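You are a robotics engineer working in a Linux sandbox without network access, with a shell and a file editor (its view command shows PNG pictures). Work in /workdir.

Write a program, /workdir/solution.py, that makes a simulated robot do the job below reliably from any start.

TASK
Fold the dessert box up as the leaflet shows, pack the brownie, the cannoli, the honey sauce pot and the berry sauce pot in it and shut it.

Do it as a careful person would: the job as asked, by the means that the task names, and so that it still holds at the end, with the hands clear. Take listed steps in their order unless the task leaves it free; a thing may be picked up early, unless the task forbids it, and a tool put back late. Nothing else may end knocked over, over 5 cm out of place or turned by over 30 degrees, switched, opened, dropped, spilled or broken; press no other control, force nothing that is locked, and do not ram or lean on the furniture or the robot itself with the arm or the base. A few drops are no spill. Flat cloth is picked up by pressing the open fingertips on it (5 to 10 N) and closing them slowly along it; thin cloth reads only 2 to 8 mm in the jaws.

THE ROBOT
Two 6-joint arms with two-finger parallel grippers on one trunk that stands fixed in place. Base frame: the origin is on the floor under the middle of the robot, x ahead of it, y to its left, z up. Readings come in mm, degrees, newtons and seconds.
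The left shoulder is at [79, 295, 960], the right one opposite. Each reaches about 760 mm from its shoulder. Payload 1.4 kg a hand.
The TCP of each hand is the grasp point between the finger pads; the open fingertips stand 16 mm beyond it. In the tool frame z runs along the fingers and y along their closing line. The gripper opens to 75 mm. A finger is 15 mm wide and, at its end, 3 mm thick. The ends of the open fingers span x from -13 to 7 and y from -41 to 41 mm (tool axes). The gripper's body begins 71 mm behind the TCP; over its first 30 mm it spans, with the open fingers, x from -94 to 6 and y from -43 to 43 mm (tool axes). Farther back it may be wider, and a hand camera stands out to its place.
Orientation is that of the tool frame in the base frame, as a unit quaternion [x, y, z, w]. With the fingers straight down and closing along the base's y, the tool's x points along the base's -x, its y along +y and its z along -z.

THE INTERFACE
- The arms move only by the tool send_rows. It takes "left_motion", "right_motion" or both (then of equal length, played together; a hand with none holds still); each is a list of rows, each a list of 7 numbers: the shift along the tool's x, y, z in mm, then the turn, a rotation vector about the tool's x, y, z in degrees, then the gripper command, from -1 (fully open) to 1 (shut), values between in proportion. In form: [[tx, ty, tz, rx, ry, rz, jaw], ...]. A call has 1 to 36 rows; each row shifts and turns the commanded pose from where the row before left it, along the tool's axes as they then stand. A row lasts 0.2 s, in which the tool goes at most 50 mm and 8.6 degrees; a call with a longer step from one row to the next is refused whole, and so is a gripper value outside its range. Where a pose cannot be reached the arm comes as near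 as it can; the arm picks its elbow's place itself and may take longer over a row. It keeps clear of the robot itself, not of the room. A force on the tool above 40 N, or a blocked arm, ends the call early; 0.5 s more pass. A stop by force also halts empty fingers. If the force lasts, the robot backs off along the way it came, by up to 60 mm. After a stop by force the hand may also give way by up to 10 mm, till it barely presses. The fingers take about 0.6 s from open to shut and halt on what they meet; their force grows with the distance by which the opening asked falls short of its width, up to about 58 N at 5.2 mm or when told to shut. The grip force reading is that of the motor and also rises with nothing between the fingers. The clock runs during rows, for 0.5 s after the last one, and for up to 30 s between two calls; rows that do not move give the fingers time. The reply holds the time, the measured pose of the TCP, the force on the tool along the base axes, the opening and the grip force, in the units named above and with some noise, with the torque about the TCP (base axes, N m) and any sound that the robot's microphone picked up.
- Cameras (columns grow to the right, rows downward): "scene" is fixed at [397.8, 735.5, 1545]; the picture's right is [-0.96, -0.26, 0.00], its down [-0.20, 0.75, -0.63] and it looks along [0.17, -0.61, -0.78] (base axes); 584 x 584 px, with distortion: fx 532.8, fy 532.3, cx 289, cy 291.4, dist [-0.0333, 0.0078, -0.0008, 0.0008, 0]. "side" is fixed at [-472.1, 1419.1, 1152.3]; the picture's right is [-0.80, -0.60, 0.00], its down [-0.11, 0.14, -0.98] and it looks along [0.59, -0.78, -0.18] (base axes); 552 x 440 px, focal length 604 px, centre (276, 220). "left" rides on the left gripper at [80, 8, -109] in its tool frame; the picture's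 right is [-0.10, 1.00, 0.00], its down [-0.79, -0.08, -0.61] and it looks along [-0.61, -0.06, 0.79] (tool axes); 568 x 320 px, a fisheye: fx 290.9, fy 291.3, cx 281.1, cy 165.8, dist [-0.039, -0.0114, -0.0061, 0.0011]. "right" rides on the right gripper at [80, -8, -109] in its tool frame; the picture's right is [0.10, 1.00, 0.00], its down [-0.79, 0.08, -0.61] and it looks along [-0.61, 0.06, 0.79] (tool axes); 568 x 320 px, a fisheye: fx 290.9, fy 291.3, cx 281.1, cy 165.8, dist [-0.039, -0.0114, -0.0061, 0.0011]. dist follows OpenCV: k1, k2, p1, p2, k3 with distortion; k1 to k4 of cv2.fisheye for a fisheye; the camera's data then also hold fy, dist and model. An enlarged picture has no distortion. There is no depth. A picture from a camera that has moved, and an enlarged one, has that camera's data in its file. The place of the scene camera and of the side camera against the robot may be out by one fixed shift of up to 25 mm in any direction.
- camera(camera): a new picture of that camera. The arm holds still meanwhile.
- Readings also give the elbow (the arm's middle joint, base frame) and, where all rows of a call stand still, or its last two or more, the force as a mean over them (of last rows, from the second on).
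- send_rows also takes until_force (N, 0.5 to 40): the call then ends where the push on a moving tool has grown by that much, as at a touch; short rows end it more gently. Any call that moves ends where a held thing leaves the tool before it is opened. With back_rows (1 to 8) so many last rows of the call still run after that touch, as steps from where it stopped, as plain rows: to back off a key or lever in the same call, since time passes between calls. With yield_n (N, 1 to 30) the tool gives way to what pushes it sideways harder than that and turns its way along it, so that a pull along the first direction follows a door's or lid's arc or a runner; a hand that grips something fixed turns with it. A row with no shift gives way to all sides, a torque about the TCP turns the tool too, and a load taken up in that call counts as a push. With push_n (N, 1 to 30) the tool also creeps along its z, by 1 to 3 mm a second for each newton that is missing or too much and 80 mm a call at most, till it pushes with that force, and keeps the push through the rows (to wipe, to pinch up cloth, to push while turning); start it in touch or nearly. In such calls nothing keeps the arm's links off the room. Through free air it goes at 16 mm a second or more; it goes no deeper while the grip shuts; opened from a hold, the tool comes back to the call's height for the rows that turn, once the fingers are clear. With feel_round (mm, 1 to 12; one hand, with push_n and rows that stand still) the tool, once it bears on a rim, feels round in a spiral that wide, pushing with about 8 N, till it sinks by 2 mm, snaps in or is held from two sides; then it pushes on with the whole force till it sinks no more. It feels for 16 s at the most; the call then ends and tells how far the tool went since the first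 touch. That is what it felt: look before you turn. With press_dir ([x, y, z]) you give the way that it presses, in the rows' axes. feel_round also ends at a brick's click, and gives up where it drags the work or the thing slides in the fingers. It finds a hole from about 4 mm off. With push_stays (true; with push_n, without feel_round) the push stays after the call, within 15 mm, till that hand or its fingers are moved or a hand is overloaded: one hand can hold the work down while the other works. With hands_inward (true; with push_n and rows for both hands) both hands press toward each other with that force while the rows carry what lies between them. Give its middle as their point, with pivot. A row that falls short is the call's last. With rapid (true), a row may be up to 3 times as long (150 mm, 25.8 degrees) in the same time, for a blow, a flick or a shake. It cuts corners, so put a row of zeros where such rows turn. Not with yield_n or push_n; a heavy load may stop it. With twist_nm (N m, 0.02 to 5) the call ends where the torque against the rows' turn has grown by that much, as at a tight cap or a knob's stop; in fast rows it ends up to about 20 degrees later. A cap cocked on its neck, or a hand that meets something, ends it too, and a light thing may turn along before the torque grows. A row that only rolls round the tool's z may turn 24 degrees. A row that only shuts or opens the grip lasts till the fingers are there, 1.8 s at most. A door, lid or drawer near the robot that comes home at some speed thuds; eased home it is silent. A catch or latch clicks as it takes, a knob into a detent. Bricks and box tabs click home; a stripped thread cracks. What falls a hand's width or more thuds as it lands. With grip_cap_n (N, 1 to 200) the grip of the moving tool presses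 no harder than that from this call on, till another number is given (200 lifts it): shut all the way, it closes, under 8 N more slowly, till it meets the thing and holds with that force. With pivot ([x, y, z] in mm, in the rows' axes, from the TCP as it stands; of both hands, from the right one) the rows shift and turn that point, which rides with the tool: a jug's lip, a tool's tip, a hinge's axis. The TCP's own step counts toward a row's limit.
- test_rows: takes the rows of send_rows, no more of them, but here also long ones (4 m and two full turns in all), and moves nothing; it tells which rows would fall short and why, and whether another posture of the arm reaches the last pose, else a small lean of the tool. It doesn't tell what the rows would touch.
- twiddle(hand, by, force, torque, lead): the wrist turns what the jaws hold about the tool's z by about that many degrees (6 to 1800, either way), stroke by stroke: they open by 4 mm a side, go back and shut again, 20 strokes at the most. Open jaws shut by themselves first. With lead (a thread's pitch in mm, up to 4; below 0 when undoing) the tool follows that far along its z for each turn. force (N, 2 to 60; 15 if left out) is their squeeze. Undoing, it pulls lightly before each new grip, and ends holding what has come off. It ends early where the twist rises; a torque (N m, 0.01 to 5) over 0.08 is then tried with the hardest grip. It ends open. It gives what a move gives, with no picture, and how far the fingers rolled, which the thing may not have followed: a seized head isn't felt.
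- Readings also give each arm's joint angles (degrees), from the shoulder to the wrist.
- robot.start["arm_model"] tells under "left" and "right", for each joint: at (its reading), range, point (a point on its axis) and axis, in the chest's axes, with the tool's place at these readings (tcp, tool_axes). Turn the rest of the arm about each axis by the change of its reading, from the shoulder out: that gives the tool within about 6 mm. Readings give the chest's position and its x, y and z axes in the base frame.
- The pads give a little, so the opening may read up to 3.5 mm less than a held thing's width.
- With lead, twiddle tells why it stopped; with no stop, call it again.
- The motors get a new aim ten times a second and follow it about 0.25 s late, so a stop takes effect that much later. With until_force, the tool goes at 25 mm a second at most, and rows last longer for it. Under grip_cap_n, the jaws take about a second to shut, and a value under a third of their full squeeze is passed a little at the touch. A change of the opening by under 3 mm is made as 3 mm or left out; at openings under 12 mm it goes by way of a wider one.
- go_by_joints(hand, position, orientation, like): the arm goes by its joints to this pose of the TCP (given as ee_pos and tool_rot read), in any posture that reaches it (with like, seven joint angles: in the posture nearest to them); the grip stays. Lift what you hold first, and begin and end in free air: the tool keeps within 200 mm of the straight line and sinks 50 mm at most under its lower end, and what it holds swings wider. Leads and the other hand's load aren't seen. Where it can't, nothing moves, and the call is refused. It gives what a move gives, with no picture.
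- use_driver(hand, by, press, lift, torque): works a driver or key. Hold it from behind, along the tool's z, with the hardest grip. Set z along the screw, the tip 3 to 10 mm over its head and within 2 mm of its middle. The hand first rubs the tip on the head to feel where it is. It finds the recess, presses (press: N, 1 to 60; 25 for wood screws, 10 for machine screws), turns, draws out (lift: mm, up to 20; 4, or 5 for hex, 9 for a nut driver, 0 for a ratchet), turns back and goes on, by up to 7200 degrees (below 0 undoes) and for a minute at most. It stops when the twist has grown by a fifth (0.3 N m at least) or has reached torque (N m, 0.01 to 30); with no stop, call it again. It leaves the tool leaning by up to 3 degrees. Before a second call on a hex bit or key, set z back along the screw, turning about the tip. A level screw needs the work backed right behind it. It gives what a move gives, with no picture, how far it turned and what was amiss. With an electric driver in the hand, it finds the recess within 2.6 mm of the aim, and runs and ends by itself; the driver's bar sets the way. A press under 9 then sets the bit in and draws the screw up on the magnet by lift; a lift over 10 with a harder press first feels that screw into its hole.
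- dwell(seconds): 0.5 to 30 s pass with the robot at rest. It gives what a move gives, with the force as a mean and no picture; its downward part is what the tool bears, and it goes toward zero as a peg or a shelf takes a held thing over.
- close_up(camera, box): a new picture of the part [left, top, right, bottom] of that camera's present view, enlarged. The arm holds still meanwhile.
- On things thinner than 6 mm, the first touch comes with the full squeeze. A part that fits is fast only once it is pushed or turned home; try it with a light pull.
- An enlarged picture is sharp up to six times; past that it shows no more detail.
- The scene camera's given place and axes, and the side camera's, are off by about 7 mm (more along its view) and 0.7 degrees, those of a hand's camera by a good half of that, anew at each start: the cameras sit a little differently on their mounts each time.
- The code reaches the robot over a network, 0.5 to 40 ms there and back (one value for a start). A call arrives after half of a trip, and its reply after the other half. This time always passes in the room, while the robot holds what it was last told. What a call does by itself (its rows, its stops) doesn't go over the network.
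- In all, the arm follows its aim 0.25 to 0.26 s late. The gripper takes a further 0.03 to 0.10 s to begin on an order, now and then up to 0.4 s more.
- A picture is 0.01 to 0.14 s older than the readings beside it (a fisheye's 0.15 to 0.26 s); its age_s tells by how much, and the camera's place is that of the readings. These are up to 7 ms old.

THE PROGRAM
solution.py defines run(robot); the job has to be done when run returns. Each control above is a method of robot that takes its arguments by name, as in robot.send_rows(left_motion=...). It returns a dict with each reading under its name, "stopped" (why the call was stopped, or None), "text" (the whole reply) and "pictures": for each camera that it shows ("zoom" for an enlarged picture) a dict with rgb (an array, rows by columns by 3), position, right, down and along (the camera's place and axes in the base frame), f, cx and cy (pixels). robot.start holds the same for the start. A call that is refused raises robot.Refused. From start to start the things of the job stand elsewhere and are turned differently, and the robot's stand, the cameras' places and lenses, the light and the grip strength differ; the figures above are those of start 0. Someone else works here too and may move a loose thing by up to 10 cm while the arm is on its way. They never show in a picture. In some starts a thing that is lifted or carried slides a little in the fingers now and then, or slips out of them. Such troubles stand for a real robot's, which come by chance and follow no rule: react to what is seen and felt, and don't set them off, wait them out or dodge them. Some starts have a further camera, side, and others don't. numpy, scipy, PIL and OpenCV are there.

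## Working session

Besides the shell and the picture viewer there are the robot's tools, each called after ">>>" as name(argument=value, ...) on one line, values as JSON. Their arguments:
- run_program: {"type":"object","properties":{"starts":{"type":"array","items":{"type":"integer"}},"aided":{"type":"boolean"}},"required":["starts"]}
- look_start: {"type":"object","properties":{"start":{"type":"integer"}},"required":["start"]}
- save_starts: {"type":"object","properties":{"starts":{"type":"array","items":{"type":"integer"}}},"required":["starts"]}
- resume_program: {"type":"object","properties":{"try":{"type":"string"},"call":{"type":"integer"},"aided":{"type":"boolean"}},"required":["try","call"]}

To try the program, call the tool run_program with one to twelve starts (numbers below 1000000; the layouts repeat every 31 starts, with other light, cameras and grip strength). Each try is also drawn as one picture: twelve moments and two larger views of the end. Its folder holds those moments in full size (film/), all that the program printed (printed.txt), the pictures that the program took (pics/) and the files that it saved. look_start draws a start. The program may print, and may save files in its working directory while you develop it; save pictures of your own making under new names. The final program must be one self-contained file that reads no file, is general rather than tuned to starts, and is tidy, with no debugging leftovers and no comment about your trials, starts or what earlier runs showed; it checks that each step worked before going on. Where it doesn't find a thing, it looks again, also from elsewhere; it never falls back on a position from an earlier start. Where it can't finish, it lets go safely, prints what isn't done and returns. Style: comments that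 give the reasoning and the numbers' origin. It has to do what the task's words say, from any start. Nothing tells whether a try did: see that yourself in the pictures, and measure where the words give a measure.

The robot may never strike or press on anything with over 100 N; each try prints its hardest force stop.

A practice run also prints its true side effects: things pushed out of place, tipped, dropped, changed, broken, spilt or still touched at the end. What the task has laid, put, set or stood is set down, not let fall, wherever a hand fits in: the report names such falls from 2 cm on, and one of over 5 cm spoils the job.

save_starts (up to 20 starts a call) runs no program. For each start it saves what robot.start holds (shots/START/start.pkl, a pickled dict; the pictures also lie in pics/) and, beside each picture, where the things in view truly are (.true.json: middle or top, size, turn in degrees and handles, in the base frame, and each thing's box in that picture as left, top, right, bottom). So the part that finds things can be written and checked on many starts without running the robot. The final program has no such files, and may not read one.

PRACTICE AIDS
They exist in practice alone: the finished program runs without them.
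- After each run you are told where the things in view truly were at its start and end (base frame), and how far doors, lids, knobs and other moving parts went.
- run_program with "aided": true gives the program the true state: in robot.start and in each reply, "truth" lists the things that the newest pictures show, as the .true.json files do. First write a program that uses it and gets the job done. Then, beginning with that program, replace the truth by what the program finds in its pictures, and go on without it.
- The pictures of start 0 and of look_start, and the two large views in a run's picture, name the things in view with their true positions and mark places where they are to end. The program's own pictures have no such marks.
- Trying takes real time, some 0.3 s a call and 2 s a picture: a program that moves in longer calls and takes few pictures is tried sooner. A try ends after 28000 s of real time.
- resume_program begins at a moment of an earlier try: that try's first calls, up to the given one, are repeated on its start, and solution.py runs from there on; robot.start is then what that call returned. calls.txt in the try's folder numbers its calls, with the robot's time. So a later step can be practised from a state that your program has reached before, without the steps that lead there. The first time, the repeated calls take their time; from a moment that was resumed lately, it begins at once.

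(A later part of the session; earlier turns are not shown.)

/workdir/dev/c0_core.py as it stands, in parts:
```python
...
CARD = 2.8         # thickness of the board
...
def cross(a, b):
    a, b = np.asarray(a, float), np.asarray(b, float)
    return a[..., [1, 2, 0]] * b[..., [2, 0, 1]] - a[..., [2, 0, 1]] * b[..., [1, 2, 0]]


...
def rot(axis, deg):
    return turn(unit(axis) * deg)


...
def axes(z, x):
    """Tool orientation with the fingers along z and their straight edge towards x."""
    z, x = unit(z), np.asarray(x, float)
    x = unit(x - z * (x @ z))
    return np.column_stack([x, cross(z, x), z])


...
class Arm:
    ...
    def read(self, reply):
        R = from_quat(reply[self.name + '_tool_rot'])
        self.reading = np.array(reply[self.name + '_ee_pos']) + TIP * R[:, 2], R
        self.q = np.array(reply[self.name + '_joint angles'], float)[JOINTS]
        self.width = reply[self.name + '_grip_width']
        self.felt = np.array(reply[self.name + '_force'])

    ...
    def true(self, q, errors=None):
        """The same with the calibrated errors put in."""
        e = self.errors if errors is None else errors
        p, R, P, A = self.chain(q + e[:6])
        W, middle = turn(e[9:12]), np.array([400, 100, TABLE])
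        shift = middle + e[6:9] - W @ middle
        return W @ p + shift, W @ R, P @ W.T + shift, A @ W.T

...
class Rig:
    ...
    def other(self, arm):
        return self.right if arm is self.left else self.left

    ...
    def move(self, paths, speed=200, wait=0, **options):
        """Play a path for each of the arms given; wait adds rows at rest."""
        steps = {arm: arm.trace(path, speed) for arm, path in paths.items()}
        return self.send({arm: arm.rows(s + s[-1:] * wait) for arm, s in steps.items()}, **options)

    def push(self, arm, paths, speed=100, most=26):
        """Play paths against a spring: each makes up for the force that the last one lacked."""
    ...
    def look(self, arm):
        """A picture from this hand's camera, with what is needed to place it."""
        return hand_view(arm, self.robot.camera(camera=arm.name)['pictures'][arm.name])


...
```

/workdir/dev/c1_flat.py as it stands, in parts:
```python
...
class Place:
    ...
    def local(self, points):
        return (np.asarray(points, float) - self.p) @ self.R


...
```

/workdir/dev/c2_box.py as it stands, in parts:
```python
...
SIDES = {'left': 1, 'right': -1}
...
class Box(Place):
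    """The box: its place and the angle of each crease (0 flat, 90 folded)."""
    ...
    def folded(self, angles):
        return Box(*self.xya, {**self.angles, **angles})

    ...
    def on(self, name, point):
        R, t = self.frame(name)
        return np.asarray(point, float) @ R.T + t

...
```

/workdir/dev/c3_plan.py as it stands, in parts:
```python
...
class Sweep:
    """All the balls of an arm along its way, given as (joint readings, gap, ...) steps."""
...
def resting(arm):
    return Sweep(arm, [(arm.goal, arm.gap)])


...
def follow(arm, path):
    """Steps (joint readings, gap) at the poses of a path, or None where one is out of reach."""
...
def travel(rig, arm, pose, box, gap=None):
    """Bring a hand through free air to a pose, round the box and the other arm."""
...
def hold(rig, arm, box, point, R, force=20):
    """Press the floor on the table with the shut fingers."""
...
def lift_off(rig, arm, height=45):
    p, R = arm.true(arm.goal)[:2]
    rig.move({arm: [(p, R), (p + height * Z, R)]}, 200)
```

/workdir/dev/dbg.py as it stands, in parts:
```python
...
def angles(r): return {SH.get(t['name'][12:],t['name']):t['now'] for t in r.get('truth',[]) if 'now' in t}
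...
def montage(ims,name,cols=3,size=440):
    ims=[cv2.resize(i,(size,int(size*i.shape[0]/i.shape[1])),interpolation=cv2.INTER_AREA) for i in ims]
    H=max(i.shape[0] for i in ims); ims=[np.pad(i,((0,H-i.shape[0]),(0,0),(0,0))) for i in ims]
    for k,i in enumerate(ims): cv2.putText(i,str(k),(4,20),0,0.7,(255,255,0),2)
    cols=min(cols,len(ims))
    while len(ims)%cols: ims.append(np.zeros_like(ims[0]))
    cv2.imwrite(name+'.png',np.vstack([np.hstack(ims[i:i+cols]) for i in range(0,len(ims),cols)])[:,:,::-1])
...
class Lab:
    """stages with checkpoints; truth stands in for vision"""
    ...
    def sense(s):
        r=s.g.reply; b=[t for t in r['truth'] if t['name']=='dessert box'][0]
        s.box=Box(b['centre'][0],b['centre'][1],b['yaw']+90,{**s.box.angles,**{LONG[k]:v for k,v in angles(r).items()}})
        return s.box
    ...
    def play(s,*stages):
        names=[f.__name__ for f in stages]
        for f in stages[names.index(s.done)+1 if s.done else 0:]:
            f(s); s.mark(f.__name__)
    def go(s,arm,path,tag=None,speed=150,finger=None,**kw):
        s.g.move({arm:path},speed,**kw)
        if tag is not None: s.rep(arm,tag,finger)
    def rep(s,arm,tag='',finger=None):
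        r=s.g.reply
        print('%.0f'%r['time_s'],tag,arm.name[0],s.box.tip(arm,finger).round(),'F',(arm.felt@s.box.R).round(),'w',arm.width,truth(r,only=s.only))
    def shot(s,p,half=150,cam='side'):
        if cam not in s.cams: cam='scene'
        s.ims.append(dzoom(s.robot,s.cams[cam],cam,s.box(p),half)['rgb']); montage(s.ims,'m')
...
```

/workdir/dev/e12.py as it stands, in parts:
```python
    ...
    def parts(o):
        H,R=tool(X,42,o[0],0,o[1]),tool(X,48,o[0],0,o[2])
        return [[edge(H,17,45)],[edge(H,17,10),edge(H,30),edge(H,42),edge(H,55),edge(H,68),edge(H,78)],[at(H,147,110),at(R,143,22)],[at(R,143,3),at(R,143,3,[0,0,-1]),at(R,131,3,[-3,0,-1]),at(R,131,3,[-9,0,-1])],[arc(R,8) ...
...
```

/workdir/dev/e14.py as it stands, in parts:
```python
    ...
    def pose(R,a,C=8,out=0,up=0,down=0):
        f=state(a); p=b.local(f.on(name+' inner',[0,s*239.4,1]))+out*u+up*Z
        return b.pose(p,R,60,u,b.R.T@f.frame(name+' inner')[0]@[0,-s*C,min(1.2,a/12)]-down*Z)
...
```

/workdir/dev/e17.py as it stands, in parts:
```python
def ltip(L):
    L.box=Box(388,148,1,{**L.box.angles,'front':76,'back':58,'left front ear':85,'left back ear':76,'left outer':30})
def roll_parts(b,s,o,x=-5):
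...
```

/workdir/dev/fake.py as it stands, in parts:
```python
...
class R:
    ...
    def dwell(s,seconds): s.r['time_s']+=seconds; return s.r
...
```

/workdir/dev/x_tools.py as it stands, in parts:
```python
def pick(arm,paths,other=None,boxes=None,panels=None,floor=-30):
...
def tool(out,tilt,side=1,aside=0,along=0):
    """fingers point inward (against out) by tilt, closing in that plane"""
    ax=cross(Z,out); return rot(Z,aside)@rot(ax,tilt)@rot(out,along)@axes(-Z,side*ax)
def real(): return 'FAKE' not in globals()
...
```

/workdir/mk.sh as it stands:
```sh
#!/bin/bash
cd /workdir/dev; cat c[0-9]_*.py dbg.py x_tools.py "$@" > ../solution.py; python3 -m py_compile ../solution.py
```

```bash
cd /workdir
for r in runs/01[5-9]* runs/02[0-3]*; do if grep -q roll $r/printed.txt; then echo == $r; grep -E "land|press|close|roll|back|pinch|lean|free|3s" $r/printed.txt | head -24; fi; done | cut -c1-130 | head -70
```

```text
== runs/015_start19
13 press thumb [ 9.5 -5.7] finger [84.5 -6.1] w 75.0 0.1 F [-2.5 -0.  20.7] -91.81931472902237 box(414,41,742,y-7,t0) 
14 close thumb [10.9 -5.5] finger [71.2 -6.2] w 60.3 1.0 F [-1.5  0.9 19.4] -62.06052158418284 box(413,41,742,y-7,t0) 
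15 roll5 thumb [ 9.8 -4. ] finger [65.8  2.1] w 56.3 10.8 F [-4.5  1.6 20.1] -93.05559956747396 box(413,41,742,y-7,t0) F=7
16 roll12 thumb [ 8.6 -3.3] finger [63.5  9.2] w 56.3 11.3 F [-4.2  1.3 20. ] -95.78949933558764 box(413,41,742,y-7,t0) F=14
17 roll20 thumb [ 7.2 -1.9] finger [59.9 17.9] w 56.3 10.4 F [-4.3  2.  19.1] -89.46861439552427 box(413,41,742,y-7,t0) F=22
18 roll28 thumb [ 5.4 -1.4] finger [55.1 25.2] w 56.3 10.2 F [-5.6  2.  21.7] -81.2845064955834 box(413,41,742,y-7,t0) F=29
19 roll35 thumb [ 7.8 -3.1] finger [36.7 16.4] w 34.8 0.0 F [-5.1  2.1 18. ] -21.609868053698932 box(410,40,743,y-7,t2) B=-1 F=2
21 back thumb [36.2  0.6] finger [50.2  5. ] w 14.7 0.1 F [ 5.  -2.5  4.8] 13.024969314742332 box(386,46,742,y-6,t1) B=-1 F=4
== runs/015_start21
10 press thumb [-0.3 -3. ] finger [74.3 -4.5] w 74.6 0.1 F [ 2.4 -1.9 20.3] -4.522124067586375 box(386,152,741,y3,t0) 
11 close thumb [ 2.4 -1.2] finger [67.4 -2.4] w 65.0 6.2 F [ 3.   0.  11.9] -50.30207479756794 box(385,154,742,y3,t0) 
12 roll5 thumb [ 2.1 -0.6] finger [66.6  6.2] w 64.8 5.1 F [ 2.8  1.8 13.5] -69.5900516953625 box(385,154,742,y3,t0) lI=7 lT=1
14 roll12 thumb [5.8 0.2] finger [63.8 13.9] w 59.6 6.7 F [ 4.   1.  10.4] -47.35852214954716 box(386,154,742,y3,t0) lI=12 lT=2
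15 roll20 thumb [ 4.2 -0.7] finger [59.9 20.5] w 59.6 6.5 F [-5.   2.3 17.4] -67.53621030347178 box(386,154,742,y3,t0) lI=21 lT=2
16 roll28 thumb [ 4.  -0.4] finger [56.3 27.8] w 59.5 6.3 F [-3.8  2.3 17.1] -60.44113164770386 box(386,154,742,y3,t0) lI=28 lT=2
17 roll35 thumb [ 3.7 -0.6] finger [52.3 33.7] w 59.5 6.4 F [-5.6  2.9 18.4] -48.82392892434959 box(386,154,742,y3,t0) lI=35 lT=2
19 back thumb [7.  1.7] finger [63.8 18.8] w 59.3 5.1 F [5.1 0.  4.6] -12.615832258108853 box(386,154,742,y3,t0) lI=18
== runs/015_start25
8 press thumb [0.8 1.3] finger [75.3 -1. ] w 74.5 0.0 F [ 1.4 -1.2 21.6] 1.9323180900822172 box(365,120,742,y-7,t0) 
10 close thumb [1.9 1.3] finger [63.8 -0.9] w 62.0 0.4 F [ 1.9  3.6 23.3] -74.96362155552004 box(365,122,742,y-7,t0) 
11 roll5 thumb [3.8 1.5] finger [62.7  7.9] w 59.3 7.9 F [-1.5  0.3  7.6] -37.995675257980814 box(365,121,742,y-7,t0) lfe=9
12 roll12 thumb [3.9 1.8] finger [61.3 15. ] w 58.9 6.4 F [-3.4  1.3 15.2] -57.097790825976226 box(365,121,742,y-7,t0) lfe=16
13 roll20 thumb [3.7 2.4] finger [58.3 23.4] w 58.5 5.1 F [-2.9  1.7 16.9] -50.045689825481965 box(365,121,742,y-7,t0) lfe=24
15 roll28 thumb [5.  3.6] finger [52.9 30.6] w 55.0 4.4 F [-4.1  2.6 15. ] -43.585344137613305 box(365,121,742,y-7,t0) lfe=32
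16 roll35 thumb [3.9 3.7] finger [48.5 35.9] w 55.0 5.0 F [-3.6  3.5 15.4] -37.50819788436022 box(365,121,742,y-7,t0) lfe=38
17 back thumb [7.3 2.9] finger [59.9 18.7] w 55.0 3.6 F [ 3.9 -1.   2.4] -4.33579263678073 box(366,122,742,y-6,t0) lfe=19
== runs/016_start21
   land 40 [-8.5  6.2 -4.8]
   land 14 [ 0.2  0.4 -5.9]
   land 4 [ 1.6 -1.7 -5. ]
10 press l [-64.  58.  -4.] F [-0. -1. 23.] w 75.0 box(386,152,742,y3,t0) 
12 close l [-74.  56.  -2.] F [ 3. -1. 13.] w 59.5 box(385,152,742,y3,t0) 
14 roll l [-66.  58.  -2.] F [-6.  1. 21.] w 59.2 box(385,152,741,y3,t0) F=38
16 back l [-71.  56.  -2.] F [ 3. -1. 15.] w 75.0 box(385,152,742,y3,t0) F=12
17 close l [-74.  55.  -2.] F [-2.  1. 11.] w 60.1 box(381,152,742,y3,t0) F=12
20 roll l [-69.  58.  -2.] F [-6.  1. 22.] w 59.9 box(381,152,742,y3,t0) F=53
22 back l [-75.  55.  -2.] F [ 2. -0. 16.] w 75.0 box(381,152,742,y3,t0) F=18
24 close l [-77.  55.  -3.] F [-3.  1. 25.] w 59.8 box(379,152,742,y4,t0) F=16
26 roll l [-71.  58.  -2.] F [-7.  2. 22.] w 58.7 box(379,152,742,y4,t0) F=58
28 back l [-77.  56.  -2.] F [ 3. -2. 17.] w 74.6 box(379,152,742,y4,t0) F=20
30 close l [-80.  55.  -1.] F [-2.  3. 16.] w 58.3 box(376,152,742,y5,t0) F=20
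32 roll l [-74.  59.  -2.] F [-7.  1. 20.] w 57.4 box(376,152,742,y5,t0) F=62
34 back l [-79.  56.  -2.] F [ 2. -2. 16.] w 74.9 box(376,152,742,y5,t0) F=26
41 close l [-93.  53.  -2.] F [ 4.  0. 11.] w 3.5 box(364,153,741,y7,t0) F=82
44 pinch l [-65.  59.  -1.] F [-4.  0.  4.] w 2.3 box(364,153,742,y7,t0) F=89
45 lean12 l [-57.  59.  -1.] F [-6.  1.  6.] w 2.6 box(373,155,742,y7,t0) F=97
46 lean23 l [-32.  54.  -0.] F [-5.  1.  9.] w 2.8 box(399,153,742,y7,t0) F=102
49 free l [-62.  57. 105.] F [ 0.  2. -3.] w 59.5 box(379,156,742,y6,t0) F=54
53 3s l [-62.  57. 105.] F [ 0.  2. -3.] w 59.5 box(379,156,742,y6,t0) F=54
## lean: call 26 t 52.7 box(379,156,742,y6,t0) F=54
== runs/016_start25
   land 40 [-11.    3.9  -4.4]
   land 14 [ 4.4 -2.7 -2.4]
   land 4 [-2.7  2.1 -3.8]
10 press l [-65.  62.  -1.] F [-2.  2. 26.] w 74.9 box(365,120,742,y-7,t0) 
12 close l [-76.  62.  -0.] F [ 5. -1. 18.] w 60.8 box(363,120,742,y-6,t0) 
14 roll l [-67.  59.   3.] F [-4. -2. 26.] w 60.5 box(363,120,742,y-6,t0) F=39
16 back l [-74.  63.   0.] F [ 1.  1. 19.] w 74.5 box(363,120,742,y-6,t0) F=12
18 close l [-74.  64.  -1.] F [-2.  1. 25.] w 61.2 box(361,120,742,y-6,t0) F=10
20 roll l [-67.  60.   2.] F [-4. -1. 25.] w 60.5 box(361,120,742,y-6,t0) F=52
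22 back l [-74.  64.   1.] F [ 3. -0. 18.] w 74.9 box(361,120,742,y-6,t0) F=16
24 close l [-76.  65.  -1.] F [-2.  0. 23.] w 59.7 box(360,120,742,y-6,t0) F=15
26 roll l [-69.  60.   3.] F [-5.  0. 23.] w 58.9 box(360,120,742,y-6,t0) F=57
29 back l [-76.  64.   0.] F [ 1.  0. 22.] w 74.9 box(360,120,742,y-6,t0) F=18
30 close l [-76.  62.   1.] F [-1.  1. 15.] w 58.5 box(358,119,742,y-6,t0) F=18
33 roll l [-70.  60.   3.] F [-6. -0. 24.] w 57.7 box(358,119,742,y-6,t0) F=60
35 back l [-77.  64.   0.] F [ 1. -0. 22.] w 74.5 box(358,119,742,y-6,t0) F=23
42 close l [-85.  60.   1.] F [ 3.  1. 15.] w 2.7 box(348,117,741,y-5,t0) F=80
44 pinch l [-65.  64.   2.] F [-5.  4.  9.] w 2.3 box(348,116,741,y-5,t0) F=89
```

```bash
cd /workdir
cat > dev/e18.py <<'E'
def ltip(L):
    L.box=Box(388,148,1,{**L.box.angles,'front':76,'back':58,'left front ear':85,'left back ear':76,'left outer':30})
def roll_parts(b,s,o,x=-15):
    u=s*Y; ax=cross(u,Z); a0=b.angles[('left' if s>0 else 'right')+' outer']
    def up(outer,psi,tilt,gap,d=57,f=2):
        p=np.array([x,s*103,1.4])+rot(ax,outer)@(65*u)+rot(ax,psi)@(d*u-1.4*Z)
        return b.pose(p,tool(u,tilt,o[0],0,o[1]),gap,-u,rot(ax,psi)@(f*Z))
    def at(z,tilt,gap,f=(0,0),jaw=None,y=105): return b.pose([x,s*y,z],tool(u,tilt,o[0],0,o[1]),gap,u,[0,s*f[0],f[1]],jaw)
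    return [[up(a0-12,a0-12,50,20,90,0)],[up(a0-6,a0-6,50,20,57,0),up(a0+3,a0+5,50,25,57,0.5)],
            [up(52,58,50,55,f=1),up(72,83,50,75,f=1.5)],[up(90,112,50,75),up(90,132,48,75)],[up(90,152,40,72)],[up(90,170,28,66)],
            [at(46,14,58,(-1,-1))],[at(44,2,52,(-1,-1))],[at(34,0,46,(0,-1))],[at(26,0,34,(0,-1))],[at(22,0,20,(0,-1))],[at(20,0,9,(0,0),0)],[at(22,0,30,y=107),at(24,0,30,y=110),at(26,0,30,y=113),at(100,0,30,y=113)]]
def best(L,name,parts,other=None,want=20):
    b=L.box; s=SIDES[name]; arm=getattr(L.g,name)
    opts=[(abs(abs(a)-want)/10,(k,a)) for k in (1,-1) for a in (0,20,-20,30,-30,10,-10)]
    o=opts[pick(arm,[(c,[p[-1] for p in parts(b,s,o)]) for c,o in opts],other,[b.folded({'back':b.angles['back']+10})],['lid',name+' wing'])][1]; print(o); return parts(b,s,o)
def grip_pose(b,o,angle,r=30,gap=3,jaw=0,H=0):
    k,along,y=o; W=rot(Y,angle-90); R=W@rot(X,along)@tool(-X,0,k)
    p=np.array([-64,y,1.4])+W@[0,0,30]-(r-30)*R[:,2]
    return b.pose(p,R,gap,None,[0,0,-H],jaw)
def ready(L,name):
    g=L.g; b=L.sense(); s=SIDES[name]; arm=getattr(g,name); c=name[0]; L.only=['F','B',c+'O',c+'T',c+'I',c+'fe',c+'be']; u=s*Y; h=g.other(arm)
    P=best(L,name,roll_parts,None,10); travel(g,arm,P[0][0],b); work=Sweep(arm,follow(arm,[p[-1] for p in P]))
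    opts=[(abs(a-25)/10+abs(y-35)/10,(k,s*a,-s*y)) for k in (1,-1) for a in (25,15,35) for y in (35,50,65)]; F=b.angles['front']
    o=opts[pick(h,[(c,[grip_pose(b,o,F,95,36),grip_pose(b,o,F,30,36),grip_pose(b,o,94)]) for c,o in opts],work)][1]; print(o)
    travel(g,h,grip_pose(b,o,F,95,36,36),b); g.move({h:[grip_pose(b,o,F,30,36,36)]},120); g.move({h:[grip_pose(b,o,F)]},60,grip_cap_n=200,wait=3); L.rep(h,'pinch')
    L.go(h,[grip_pose(b,o,F,H=4),grip_pose(b,o,94,H=15)],'upright',60,wait=1); L.sense()
def sweep(L,name):
    g=L.g; b=L.sense(); s=SIDES[name]; arm=getattr(g,name); c=name[0]; L.only=['F','B',c+'O',c+'T',c+'I',c+'fe',c+'be']; u=s*Y
    P=best(L,name,roll_parts,resting(g.other(arm)),10); L.finger=-u
    g.move({arm:P[0]},200); L.go(arm,P[1],'s1',100,-u,grip_cap_n=15); g.push(arm,P[2:6],120); L.shot([0,s*100,60],120)
def rollover(L,name):
    g=L.g; b=L.sense(); s=SIDES[name]; arm=getattr(g,name); c=name[0]; L.only=['F','B',c+'O',c+'T',c+'I',c+'fe',c+'be']; u=s*Y
    P=best(L,name,roll_parts,resting(g.other(arm)),10); L.finger=u
    if real() and (b.angles[name+' top']+b.angles[name+' inner']<60 or b.angles[name+' outer']>97): raise SystemExit
    g.push(arm,P[6:9],70,12); L.shot([0,s*100,60],120); g.push(arm,P[9:12],70,12); g.reply=L.robot.dwell(seconds=1); L.rep(arm,'end',u); L.shot([0,s*100,40],110); L.ims.append(g.look(g.other(arm)).rgb); montage(L.ims,'m') if real() else 0
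def free(L,name):
    g=L.g; b=L.sense(); s=SIDES[name]; arm=getattr(g,name); u=s*Y; P=best(L,name,roll_parts,resting(g.other(arm)),10)
    L.go(arm,P[12],'off',150,u); L.shot([0,s*100,40],110)
def lready(L): ready(L,'left')
def lsweep(L): sweep(L,'left')
def lroll(L): rollover(L,'left')
def lfree(L): free(L,'left')
def run(robot):
    Lab(robot).play(ltip,lready,lsweep,lroll,lfree)
E
./mk.sh e18.py; python3 dev/fake.py 21 v
```

```text
pick 20.0 6 [31. 48. 99. 47.]
(1, -10)
pick 17.5 7 [95. 66. 28. 99.]
(1, 35, -50)
11 pinch r [-68. -45.  25.] F [ 0.  0. -1.] w 0.0 box(386,152,741,y3,t0) 
12 upright r [-66. -53.  23.] F [ 0.  0. -1.] w 0.0 
pick 20.0 6 [31. 48. 28. 47.]
(1, -10)
14 s1 l [-17. 199.  79.] F [-0.  0. -1.] w 25.0 
pick 20.0 6 [31. 48. 28. 47.]
(1, -10)
25 end l [-23. 101.   9.] F [-0.  0. -1.] w 0.0 
pick 20.0 6 [31. 48. 28. 47.]
(1, -10)
26 off l [-11. 112. 112.] F [-0.  0. -1.] w 30.0 
fake ok 21 26 s 19 calls
```

>>> resume_program(try="035_start21", call=102, aided=true)

```text
start 21: the program crashed; ended at 240 s after 19 calls; force stops 1, the hardest at 40 N; side effects: dessert box front is still touched; dessert box left side is still touched; dessert box left roll is still touched; dessert box left inner is still touched; picture: runs/038_start21/film.png
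truly, at the start (base frame, mm): dessert box middle [386.0, 152.0, 741.0], turned -87.0 degrees; brownie middle [471.0, -182.0, 762.0], turned -103.0 degrees; dessert box inside top [390.0, 152.0, 743.0], turned -87.0 degrees; cannoli middle [546.0, -178.0, 763.0], turned -91.0 degrees; honey sauce pot middle [399.0, -141.0, 762.0], turned -95.0 degrees; berry sauce pot middle [329.0, -190.0, 762.0], turned -95.0 degrees; dessert box front wall middle [290.0, 147.0, 741.0], turned to 0.0 degrees (shut 90.0, open 0.0); dessert box right front ear middle [297.0, 19.0, 741.0], turned to -0.0 degrees (shut 90.0, open 0.0); dessert box right outer wall middle [392.0, 16.0, 741.0], turned to 0.0 degrees (shut 90.0, open 0.0); dessert box left front ear middle [284.0, 276.0, 741.0], turned to -0.0 degrees (shut 90.0, open 0.0); dessert box left outer wall middle [379.0, 288.0, 741.0], turned to 0.0 degrees (shut 90.0, open 0.0); dessert box right wall top middle [394.0, -20.0, 741.0], turned to 0.0 degrees (shut 90.0, open 0.0); dessert box back wall middle [482.0, 157.0, 741.0], turned to -0.0 degrees (shut 90.0, open 0.0); dessert box left wall top middle [378.0, 324.0, 741.0], turned to 0.0 degrees (shut 90.0, open 0.0); dessert box right inner wall middle [396.0, -55.0, 741.0], turned to 0.0 degrees (shut 90.0, open 0.0); dessert box right back ear middle [487.0, 28.0, 741.0], turned to 0.0 degrees (shut 90.0, open 0.0)
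truly, at the end (base frame, mm): dessert box middle [389.0, 150.0, 741.0], turned -90.0 degrees; brownie middle [471.0, -183.0, 762.0], turned -103.0 degrees; dessert box inside top [393.0, 150.0, 743.0], turned -90.0 degrees; cannoli middle [546.0, -179.0, 763.0], turned -91.0 degrees; honey sauce pot middle [399.0, -142.0, 762.0], turned -95.0 degrees; berry sauce pot middle [329.0, -191.0, 762.0], turned -95.0 degrees; dessert box left inner wall middle [389.0, 220.0, 809.0], turned to 89.6 degrees (shut 90.0, open 0.0); dessert box left wall top middle [389.0, 252.0, 810.0], turned to 6.9 degrees (shut 90.0, open 0.0); dessert box left outer wall middle [389.0, 253.0, 774.0], turned to 90.4 degrees (shut 90.0, open 0.0); dessert box left front ear middle [355.0, 250.0, 772.0], turned to 90.2 degrees (shut 90.0, open 0.0); dessert box right front ear middle [324.0, 22.0, 773.0], turned to -1.0 degrees (shut 90.0, open 0.0); dessert box front wall middle [326.0, 150.0, 774.0], turned to 92.1 degrees (shut 90.0, open 0.0); dessert box left back ear middle [442.0, 247.0, 782.0], turned to 93.9 degrees (shut 90.0, open 0.0); dessert box right outer wall middle [387.0, 14.0, 742.0], turned to 0.5 degrees (shut 90.0, open 0.0); dessert box right wall top middle [387.0, -22.0, 742.0], turned to 1.2 degrees (shut 90.0, open 0.0); dessert box back wall middle [468.0, 149.0, 770.0], turned to 62.3 degrees (shut 90.0, open 0.0)
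truly, parts that move: dessert box front wall turns from 90 (shut) to 0 (open) degrees: 0 at the start, 0 to 92.2 on the way, 92.1 at the end; dessert box right front ear turns from 90 (shut) to 0 (open) degrees: -0 at the start, -1 to -0 on the way, -1 at the end; dessert box right outer wall turns from 90 (shut) to 0 (open) degrees: 0 at the start, 0 to 2 on the way, 0.5 at the end; dessert box left front ear turns from 90 (shut) to 0 (open) degrees: -0 at the start, -0 to 90.2 on the way, 90.2 at the end; dessert box left outer wall turns from 90 (shut) to 0 (open) degrees: 0 at the start, 0 to 90.5 on the way, 90.4 at the end; dessert box right wall top turns from 90 (shut) to 0 (open) degrees: 0 at the start, 0 to 2.4 on the way, 1.2 at the end; dessert box back wall turns from 90 (shut) to 0 (open) degrees: -0 at the start, -0 to 62.3 on the way, 62.3 at the end; dessert box left wall top turns from 90 (shut) to 0 (open) degrees: 0 at the start, 0 to 31.9 on the way, 6.9 at the end
pick 20.0 6 [37. 47. 99. 48.]
(1, -10)
pick 17.5 7 [92. 66. 28. 99.]
(1, 35, -50)
225 pinch r [-72. -53.  25.] F [-3. -6.  1.] w 2.2 box(388,148,743,y0,t1) F=75 lO=30 lT=1 lfe=85
227 upright r [-63. -51.  25.] F [-7. -4. 15.] w 2.4 box(388,150,741,y-1,t0) B=58 F=92 lO=29 lT=1
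## lready: call 107 t 226.8 box(388,150,741,y-1,t0) B=58 F=92 lO=29 lT=1 rI=1 rT=1 rfe=-1
pick 20.0 6 [31. 46. 31. 47.]
(1, -10)
229 s1 l [-20. 202.  69.] F [ 4.  5. -2.] w 25.0 box(388,150,741,y0,t0) F=92 lI=1 lO=37 lT=2 lbe=76 lfe=88
230   push [-19. 128. 119.] w75 e [-4. -4. -0.] f [ 0. -1.  0.] F=92 lI=6 lO=74 lT=7 lbe=80 lfe=89
232   push [-17.  67. 108.] w75 e [-2.  1. -2.] f [ 0. -1. -1.] F=92 lI=14 lO=90 lT=28 lbe=94 lfe=90
232   push [-15.  54.  95.] w72 e [-0.  1.  1.] f [ 1. -0. -1.] B=59 F=92 lI=30 lO=90 lT=32 lbe=96 lfe=90
233   push [-13.  48.  83.] w66 e [2. 1. 5.] f [ 1. -0. -2.] B=59 F=92 lI=52 lO=90 lT=24 lbe=96 lfe=90
## lsweep: call 115 t 234.5 box(388,150,741,y0,t0) B=60 F=92 lI=53 lO=90 lT=25 lbe=96 lfe=90 rT=1 rfe=-1
pick 20.0 6 [47. 64. 31. 44.]
(1, -10)
236   push [ -9. 103.  58.] w58 e [ 5. -1. 12.] f [ 0. -1. -1.] B=60 F=92 lI=71 lO=90 lT=16 lbe=96 lfe=90
237   push [-10. 103.  62.] w53 e [ 5. -2. 19.] f [ 1. -2. -6.] B=61 F=92 lI=84 lO=90 lT=9 lbe=95 lfe=90
238   push [-14. 104.  57.] w52 e [ 1. -4. 24.] f [  1.  -1. -12.] B=62 F=92 lI=87 lO=90 lT=8 lbe=94 lfe=90
239   push [-13. 107.  56.] w52 e [ 2. -7. 31.] f [ 0.  0. -1.] B=62 F=92 lI=89 lO=90 lT=7 lbe=94 lfe=90
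  !! 240.3 stopped in row 3 (left hand): the force on the tool passed its limit at 40 N (the readings are from after the stop); the commanded pose is now the measured one
stop
```

```bash
cd /workdir
cat >> dev/x_tools.py <<'E'
def grip_pose(b,o,angle,r=30,gap=3,jaw=0,force=(0,0,0),T=None):
    """pinch of the front wall; T=(hinge point, rotation) tips the whole box"""
    k,along,y=o; W=rot(Y,angle-90); R=W@rot(X,along)@tool(-X,0,k)
    p=np.array([-64,y,1.4])+W@[0,0,30]-(r-30)*R[:,2]
    if T is not None: p,R=T[0]+T[1]@(p-T[0]),T[1]@R
    return b.pose(p,R,gap,None,force,jaw)
def grab(L,h,o):
    g=L.g; b=L.box; F=b.angles['front']
    travel(g,h,grip_pose(b,o,F,95,36,36),b); g.move({h:[grip_pose(b,o,F,30,36,36)]},120); g.move({h:[grip_pose(b,o,F)]},60,grip_cap_n=200,wait=3); L.rep(h,'pinch')
def let_go(L,arm,gap=36,back=70):
    g=L.g; p,R=arm.true(arm.goal)[:2]; z=R[:,2]
    g.move({arm:[(p-z,R,gap),(p-2*z,R,gap),(p-3*z,R,gap),(p-4*z,R,gap),(p-back*z,R,gap)]},150)
E
cat > dev/e19.py <<'E'
def front(L): L.box.angles['front']=50
def move1(L):
    L.box=Box(390,146,75,L.box.angles); l=L.g.left; L.g.move({l:[L.box.pose([-64,60,60],axes(-Z,Y),3)]})
def tback(L):
    g=L.g; l,r=g.arms; L.only=['F','B','lid']; let_go(L,l,40); b=L.sense(); F=max(55,b.angles['front'])
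    def tip(o,a,f=0): return grip_pose(b,o,F,force=rot(Y,a)@[0,0,f],T=(np.array([64,0,0]),rot(Y,a)))
    opts=[(abs(a)/10,(k,a,0)) for k in (1,-1) for a in (0,-15,15,-30,30)]
    o=L.mem['o']=opts[pick(r,[(c,[grip_pose(b,o,F,95,36)]+[tip(o,a) for a in (0,30,62)]) for c,o in opts])][1]; print(o)
    work=Sweep(r,follow(r,[tip(o,a) for a in (0,30,62)]))
    pt=np.array([114,0,CARD]); opts=[(abs(a)/10+abs(t-35)/5,tool(X,t,k,0,a)) for k in (1,-1) for a in (0,-15,15) for t in (35,42)]
    R=opts[pick(l,[(c,[b.pose(pt,R,0)]) for c,R in opts],work)][1]; hold(g,l,b,pt,R,18); L.rep(l,'press'); L.sense(); grab(L,r,o)
    L.go(r,[tip(o,a,f) for a,f in ((0,0),(15,2),(30,2.5))],'30',80); L.go(r,[tip(o,a,3) for a in (45,62)],'62',80); L.shot([64,0,60],200)
    g.reply=L.robot.dwell(seconds=3); L.rep(r,'3s')
    L.go(r,[tip(o,a,f) for a,f in ((48,1),(35,0))],'35',100); lift_off(g,l,40)
    travel(g,l,b.pose([370,0,200],tool(X,30,np.sign(R[1,0]),0,0),0),b) if 0 else g.move({l:[b.pose([250,0,130],R,0),b.pose([330,0,190],R,0)]},200)
    L.go(r,[tip(o,a) for a in (20,8)]+[grip_pose(b,o,F,force=(0,0,-6))],'down',100,wait=1); L.box=b.folded({'back':32}); L.sense()
def tuck(L):
    g=L.g; l,r=g.arms; b=L.sense(); L.only=['F','B','lid','tuck']; B=b.angles['back']; a0=B+b.angles['lid']
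    def at(o,back,lid,psi,d,gap,jaw=None,f=0):
        p=np.array([64,0,1.4])+rot(-Y,back)@(64*X)+rot(-Y,lid)@(126*X)+rot(-Y,psi)@(d*X)
        return b.pose(p,rot(-Y,psi-90)@rot(X,o[1])@tool(X,0,o[0]),gap,None,[0,0,-f],jaw)
    def parts(o): return [[at(o,B,a0,a0,105,50)],[at(o,B,a0,a0,40,50)],[at(o,B,a0,a0,40,3,0)],[at(o,B-2,22,55,40,3,0),at(o,B-4,10,85,40,3,0,1)],[at(o,B-6,0,115,40,3,0,1.5),at(o,B-8,-8,145,40,3,0,2)],[at(o,B-4,2,120,40,3,0,1),at(o,B,12,97,40,3,0)]]
    opts=[(abs(a)/10,(k,a)) for k in (1,-1) for a in (0,-15,15,-30,30)]
    o=opts[pick(l,[(c,[p[-1] for p in parts(o)]) for c,o in opts],resting(r))][1]; P=parts(o); print(o)
    travel(g,l,P[0][0],b); L.go(l,P[1],'in',120); L.go(l,P[2],'pinch',60,grip_cap_n=200,wait=3); L.go(l,P[3],'85',120); L.go(l,P[4],'145',120); L.shot([200,0,40],160)
    g.reply=L.robot.dwell(seconds=7); L.rep(l,'7s'); L.go(l,P[5],'back',120); let_go(L,l,50,50); L.box=b.folded({'flap':85,'lid':-20}); L.sense()
def plough(L):
    g=L.g; l,r=g.arms; L.only=['B','lid','tuck','lbe']; let_go(L,r); b=L.sense(); y=-15; B=b.angles['back']
    pt=np.array([-22,15,CARD]); opts=[(abs(a)/10,tool(-X,33,s,0,a)) for s in (1,-1) for a in (0,-15,15)]
    R=opts[pick(r,[(c,[b.pose(pt,R,0)]) for c,R in opts])][1]; hold(g,r,b,pt,R,22); L.rep(r,'hold')
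    def at(R,x,z,f=(0,0,0)): return b.pose([x,y,z],R,0,None,f)
    def edge(R,a,out=0): return b.pose(b.local(b.folded({'lid':a-B}).on('lid',[254,y,0]))+out*X+35*R[:,2],R,0)
    def arc(R,a,f=None):
        p=np.array([64,y,1.4])+rot(-Y,a)@[np.interp(a,[20,70],[54,50]),0,-3]
        return b.pose(p,R,0,None,rot(-Y,a)@[-np.interp(a,[30,80],[4,0]),0,np.interp(a,[B,B+25,165],[2,6,8]) if f is None else f])
    a0=B+b.angles['lid']
    def parts(o):
        R=tool(X,48,o[0],0,o[1])
        return [[edge(R,a0,70)],[edge(R,a0,15)]+[edge(R,a) for a in np.linspace(a0+8,66,5)],[at(R,135,30),arc(R,B)],[arc(R,B+12),arc(R,B+25)],[arc(R,72),arc(R,88)],[arc(R,105),arc(R,122)],[arc(R,138),arc(R,152)],[arc(R,165)],[arc(R,165)]]
    opts=[(abs(a)/10,(s,a)) for s in (1,-1) for a in (0,-15,15,-30,30)]
    o=opts[pick(l,[(c,[p[-1] for p in parts(R)]) for c,R in opts],resting(r))][1]; P=parts(o); R=tool(X,48,o[0],0,o[1]); print(o)
    travel(g,l,P[0][0],b); L.go(l,P[1],'lid',200); L.go(l,P[2],'at',100)
    g.push(l,P[3:],100,14)
    L.shot([30,0,80],180); g.reply=L.robot.dwell(seconds=8); L.rep(l,'8s')
    L.go(l,[arc(R,140,5),arc(R,115,2),arc(R,90,0),at(R,110,45)],'off',200)
    p,R=r.true(r.goal)[:2]; g.move({r:[(p,R),(p-90*R[:,2],R)]},200); L.box=b.folded({'back':92,'lid':-30}); L.sense(); L.shot([30,0,80],220)
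def run(robot):
    Lab(robot).play(front,move1,tback,tuck,plough)
E
./mk.sh e19.py; python3 dev/fake.py 21 v; ls dev/ck
```

```text
pick -inf None
21_front_41.8.pkl
21_hook_74.7.pkl
21_hook_76.1.pkl
21_hook_77.6.pkl
21_lcurl_201.3.pkl
21_lcurl_204.9.pkl
21_lcurl_240.0.pkl
21_lean_52.7.pkl
21_lears_185.0.pkl
21_lraise_233.5.pkl
21_lraise_248.7.pkl
21_lready_225.8.pkl
21_lready_226.8.pkl
21_lsweep_234.1.pkl
21_lsweep_234.5.pkl
21_ltip_212.9.pkl
21_move1_47.5.pkl
21_move2_143.7.pkl
21_over_123.1.pkl
21_over_128.6.pkl
21_over_70.2.pkl
21_over_88.6.pkl
21_over_91.7.pkl
21_over_93.2.pkl
21_plough_100.4.pkl
21_plough_99.6.pkl
21_rhold_59.6.pkl
25_front_42.6.pkl
25_lean_53.5.pkl
25_over_81.2.pklTraceback (most recent call last):
  File "/workdir/dev/fake.py", line 37, in <module>
    os.chdir('/tmp'); r=R(); ns['run'](r); print('fake ok',s,round(r.r['time_s']),'s',r.n,'calls')
                             ~~~~~~~~~^^^
  File "solution.py", line 933, in run
    Lab(robot).play(front,move1,tback,tuck,plough)
    ~~~~~~~~~~~~~~~^^^^^^^^^^^^^^^^^^^^^^^^^^^^^^^
  File "solution.py", line 825, in play
    f(s); s.mark(f.__name__)
    ~^^^
  File "solution.py", line 893, in tback
    o=L.mem['o']=opts[pick(r,[(c,[grip_pose(b,o,F,95,36)]+[tip(o,a) for a in (0,30,62)]) for c,o in opts])][1]; print(o)
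                      ~~~~^^^^^^^^^^^^^^^^^^^^^^^^^^^^^^^^^^^^^^^^^^^^^^^^^^^^^^^^^^^^^^^^^^^^^^^^^^^^^^^^
  File "solution.py", line 858, in pick
    print('pick',*best); assert best[1] is not None and best[0]>floor,'unreachable'
                                ^^^^^^^^^^^^^^^^^^^^^^^^^^^^^^^^^^^^^
AssertionError: unreachable
```

```bash
cd /workdir; python3 - <<'E'
s=open('dev/e19.py').read()
a=s.index('def tback'); b=s.index('def plough')
s=s[:a]+'''def stroke(L):
    g=L.g; l,r=g.arms; L.only=['F','B','lid','tuck']; let_go(L,l,40); b=L.sense(); u=X; h=np.array([248,0,CARD])
    def pose(o,a,gap,H=0,shift=0,jaw=None): return b.pose(h+shift,tool(u,-a,o[0],0,o[1]),gap,-u,-H*Z,jaw)
    opts=[(abs(a)/5,(k,a)) for k in (1,-1) for a in (0,-10,10)]
    o=opts[pick(l,[(c,[pose(o,-3,75,0,50*Z),pose(o,-3,75),pose(o,50,65)]) for c,o in opts])][1]; print(o)
    travel(g,l,pose(o,-3,75,0,45*Z),b); bias=np.zeros(3)
    for z in (14,4):
        g.move({l:[pose(o,-3,75,0,bias+z*Z)]},70); err=b.tip(l,-u)-h-z*Z; print('   land',z,err); bias[:2]-=0.8*err[:2]
    L.go(l,[pose(o,-3,75,4,bias),pose(o,-3,75,20,bias)],'press',40,-u)
    h=b.tip(l,-u); h[2]=CARD
    L.go(l,[pose(o,-3,314.8-h[0],20,jaw=0)],'close',60,-u,wait=4,grip_cap_n=7); w=l.width+2
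    L.go(l,[pose(o,50,w,20,jaw=0)],'roll',70,-u); g.reply=L.robot.dwell(seconds=3); L.rep(l,'3s',-u)
    L.go(l,[pose(o,30,w,15,jaw=0),pose(o,25,75,10),pose(o,22,75,5),pose(o,20,75,0,50*Z)],'off',150,-u); L.box=b.folded({'flap':22}); L.sense()
def tuck(L):
    g=L.g; l,r=g.arms; b=L.sense(); L.only=['F','B','lid','tuck']
    pt=np.array([-22,15,CARD]); opts=[(abs(a)/10,tool(-X,33,s,0,a)) for s in (1,-1) for a in (0,-15,15)]
    R=opts[pick(r,[(c,[b.pose(pt,R,0)]) for c,R in opts])][1]; hold(g,r,b,pt,R,22); L.rep(r,'hold'); b=L.sense()
    def at(o,back,lid,psi,f=(0,0),d=35,gap=3,jaw=0):
        p=np.array([64,0,1.4])+rot(-Y,back)@(64*X)+rot(-Y,lid)@(126*X)+rot(-Y,psi)@(d*X)
        return b.pose(p,rot(-Y,psi-90)@rot(X,o[1])@tool(X,0,o[0]),gap,None,rot(-Y,lid)@[f[0],0,f[1]],jaw)
    def low(o,x,z): return b.pose([x,0,z],at(o,0,0,35)[1]*1 if 0 else b.R.T@at(o,0,0,35)[1],50,X)
    def parts(o): return [[low(o,340,45)],[low(o,335,14)],[low(o,325,4),low(o,294,4)],[at(o,0,3,35)],[at(o,3,25,40,(1,1)),at(o,12,45,50,(3,1)),at(o,30,65,65,(3.5,1))],[at(o,50,82,75,(4,1))],
        [at(o,32,50,85),at(o,26,22,110,(0,-1))],[at(o,22,-2,145,(0,-1.5))],[at(o,26,8,115),at(o,28,15,100)]]
    opts=[(abs(a)/10,(k,a)) for k in (1,-1) for a in (0,-10,10,-20,20)]
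    o=opts[pick(l,[(c,[p[-1] for p in parts(o)]) for c,o in opts],resting(r))][1]; P=parts(o); print(o)
    travel(g,l,P[0][0],b); L.go(l,P[1],'low',120,X); L.go(l,P[2],'in',50,X); L.go(l,P[3],'pinch',60,grip_cap_n=200,wait=3)
    L.go(l,P[4],'30',120); L.go(l,P[5],'50',120); g.reply=L.robot.dwell(seconds=3); L.rep(l,'3s'); L.shot([150,0,80],170)
    L.go(l,P[6],'110',150); L.go(l,P[7],'145',120); L.shot([200,0,40],160)
    g.reply=L.robot.dwell(seconds=7); L.rep(l,'7s'); L.go(l,P[8],'back',120); let_go(L,l,50,50); L.box=b.folded({'flap':85,'lid':-12,'back':27}); L.sense()
'''+s[b:]
s=s.replace("L.only=['B','lid','tuck','lbe']; let_go(L,r); b=L.sense()","L.only=['B','lid','tuck','lbe']; b=L.sense()")
a=s.index("    pt=np.array([-22,15,CARD])",s.index('def plough')); b=s.index("    def at(R,x,z")
s=s[:a]+s[b:]
s=s.replace('tback,tuck','stroke,tuck')
open('dev/e19.py','w').write(s)
E
./mk.sh e19.py; python3 dev/fake.py 21 v 2>&1 | grep -E "pick|ok|Err|FAKE|^\(|Fail"
```

```text
pick 18.142277360624234 0 [44. 18. 99. 99.]
(1, 0)
pick 20.0 3 [97. 34. 99. 99.]
pick -inf None
    os.chdir('/tmp'); r=R(); ns['run'](r); print('fake ok',s,round(r.r['time_s']),'s',r.n,'calls')
    Lab(robot).play(front,move1,stroke,tuck,plough)
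    o=opts[pick(l,[(c,[p[-1] for p in parts(o)]) for c,o in opts],resting(r))][1]; P=parts(o); print(o)
  File "solution.py", line 858, in pick
    print('pick',*best); assert best[1] is not None and best[0]>floor,'unreachable'
AssertionError: unreachable
```

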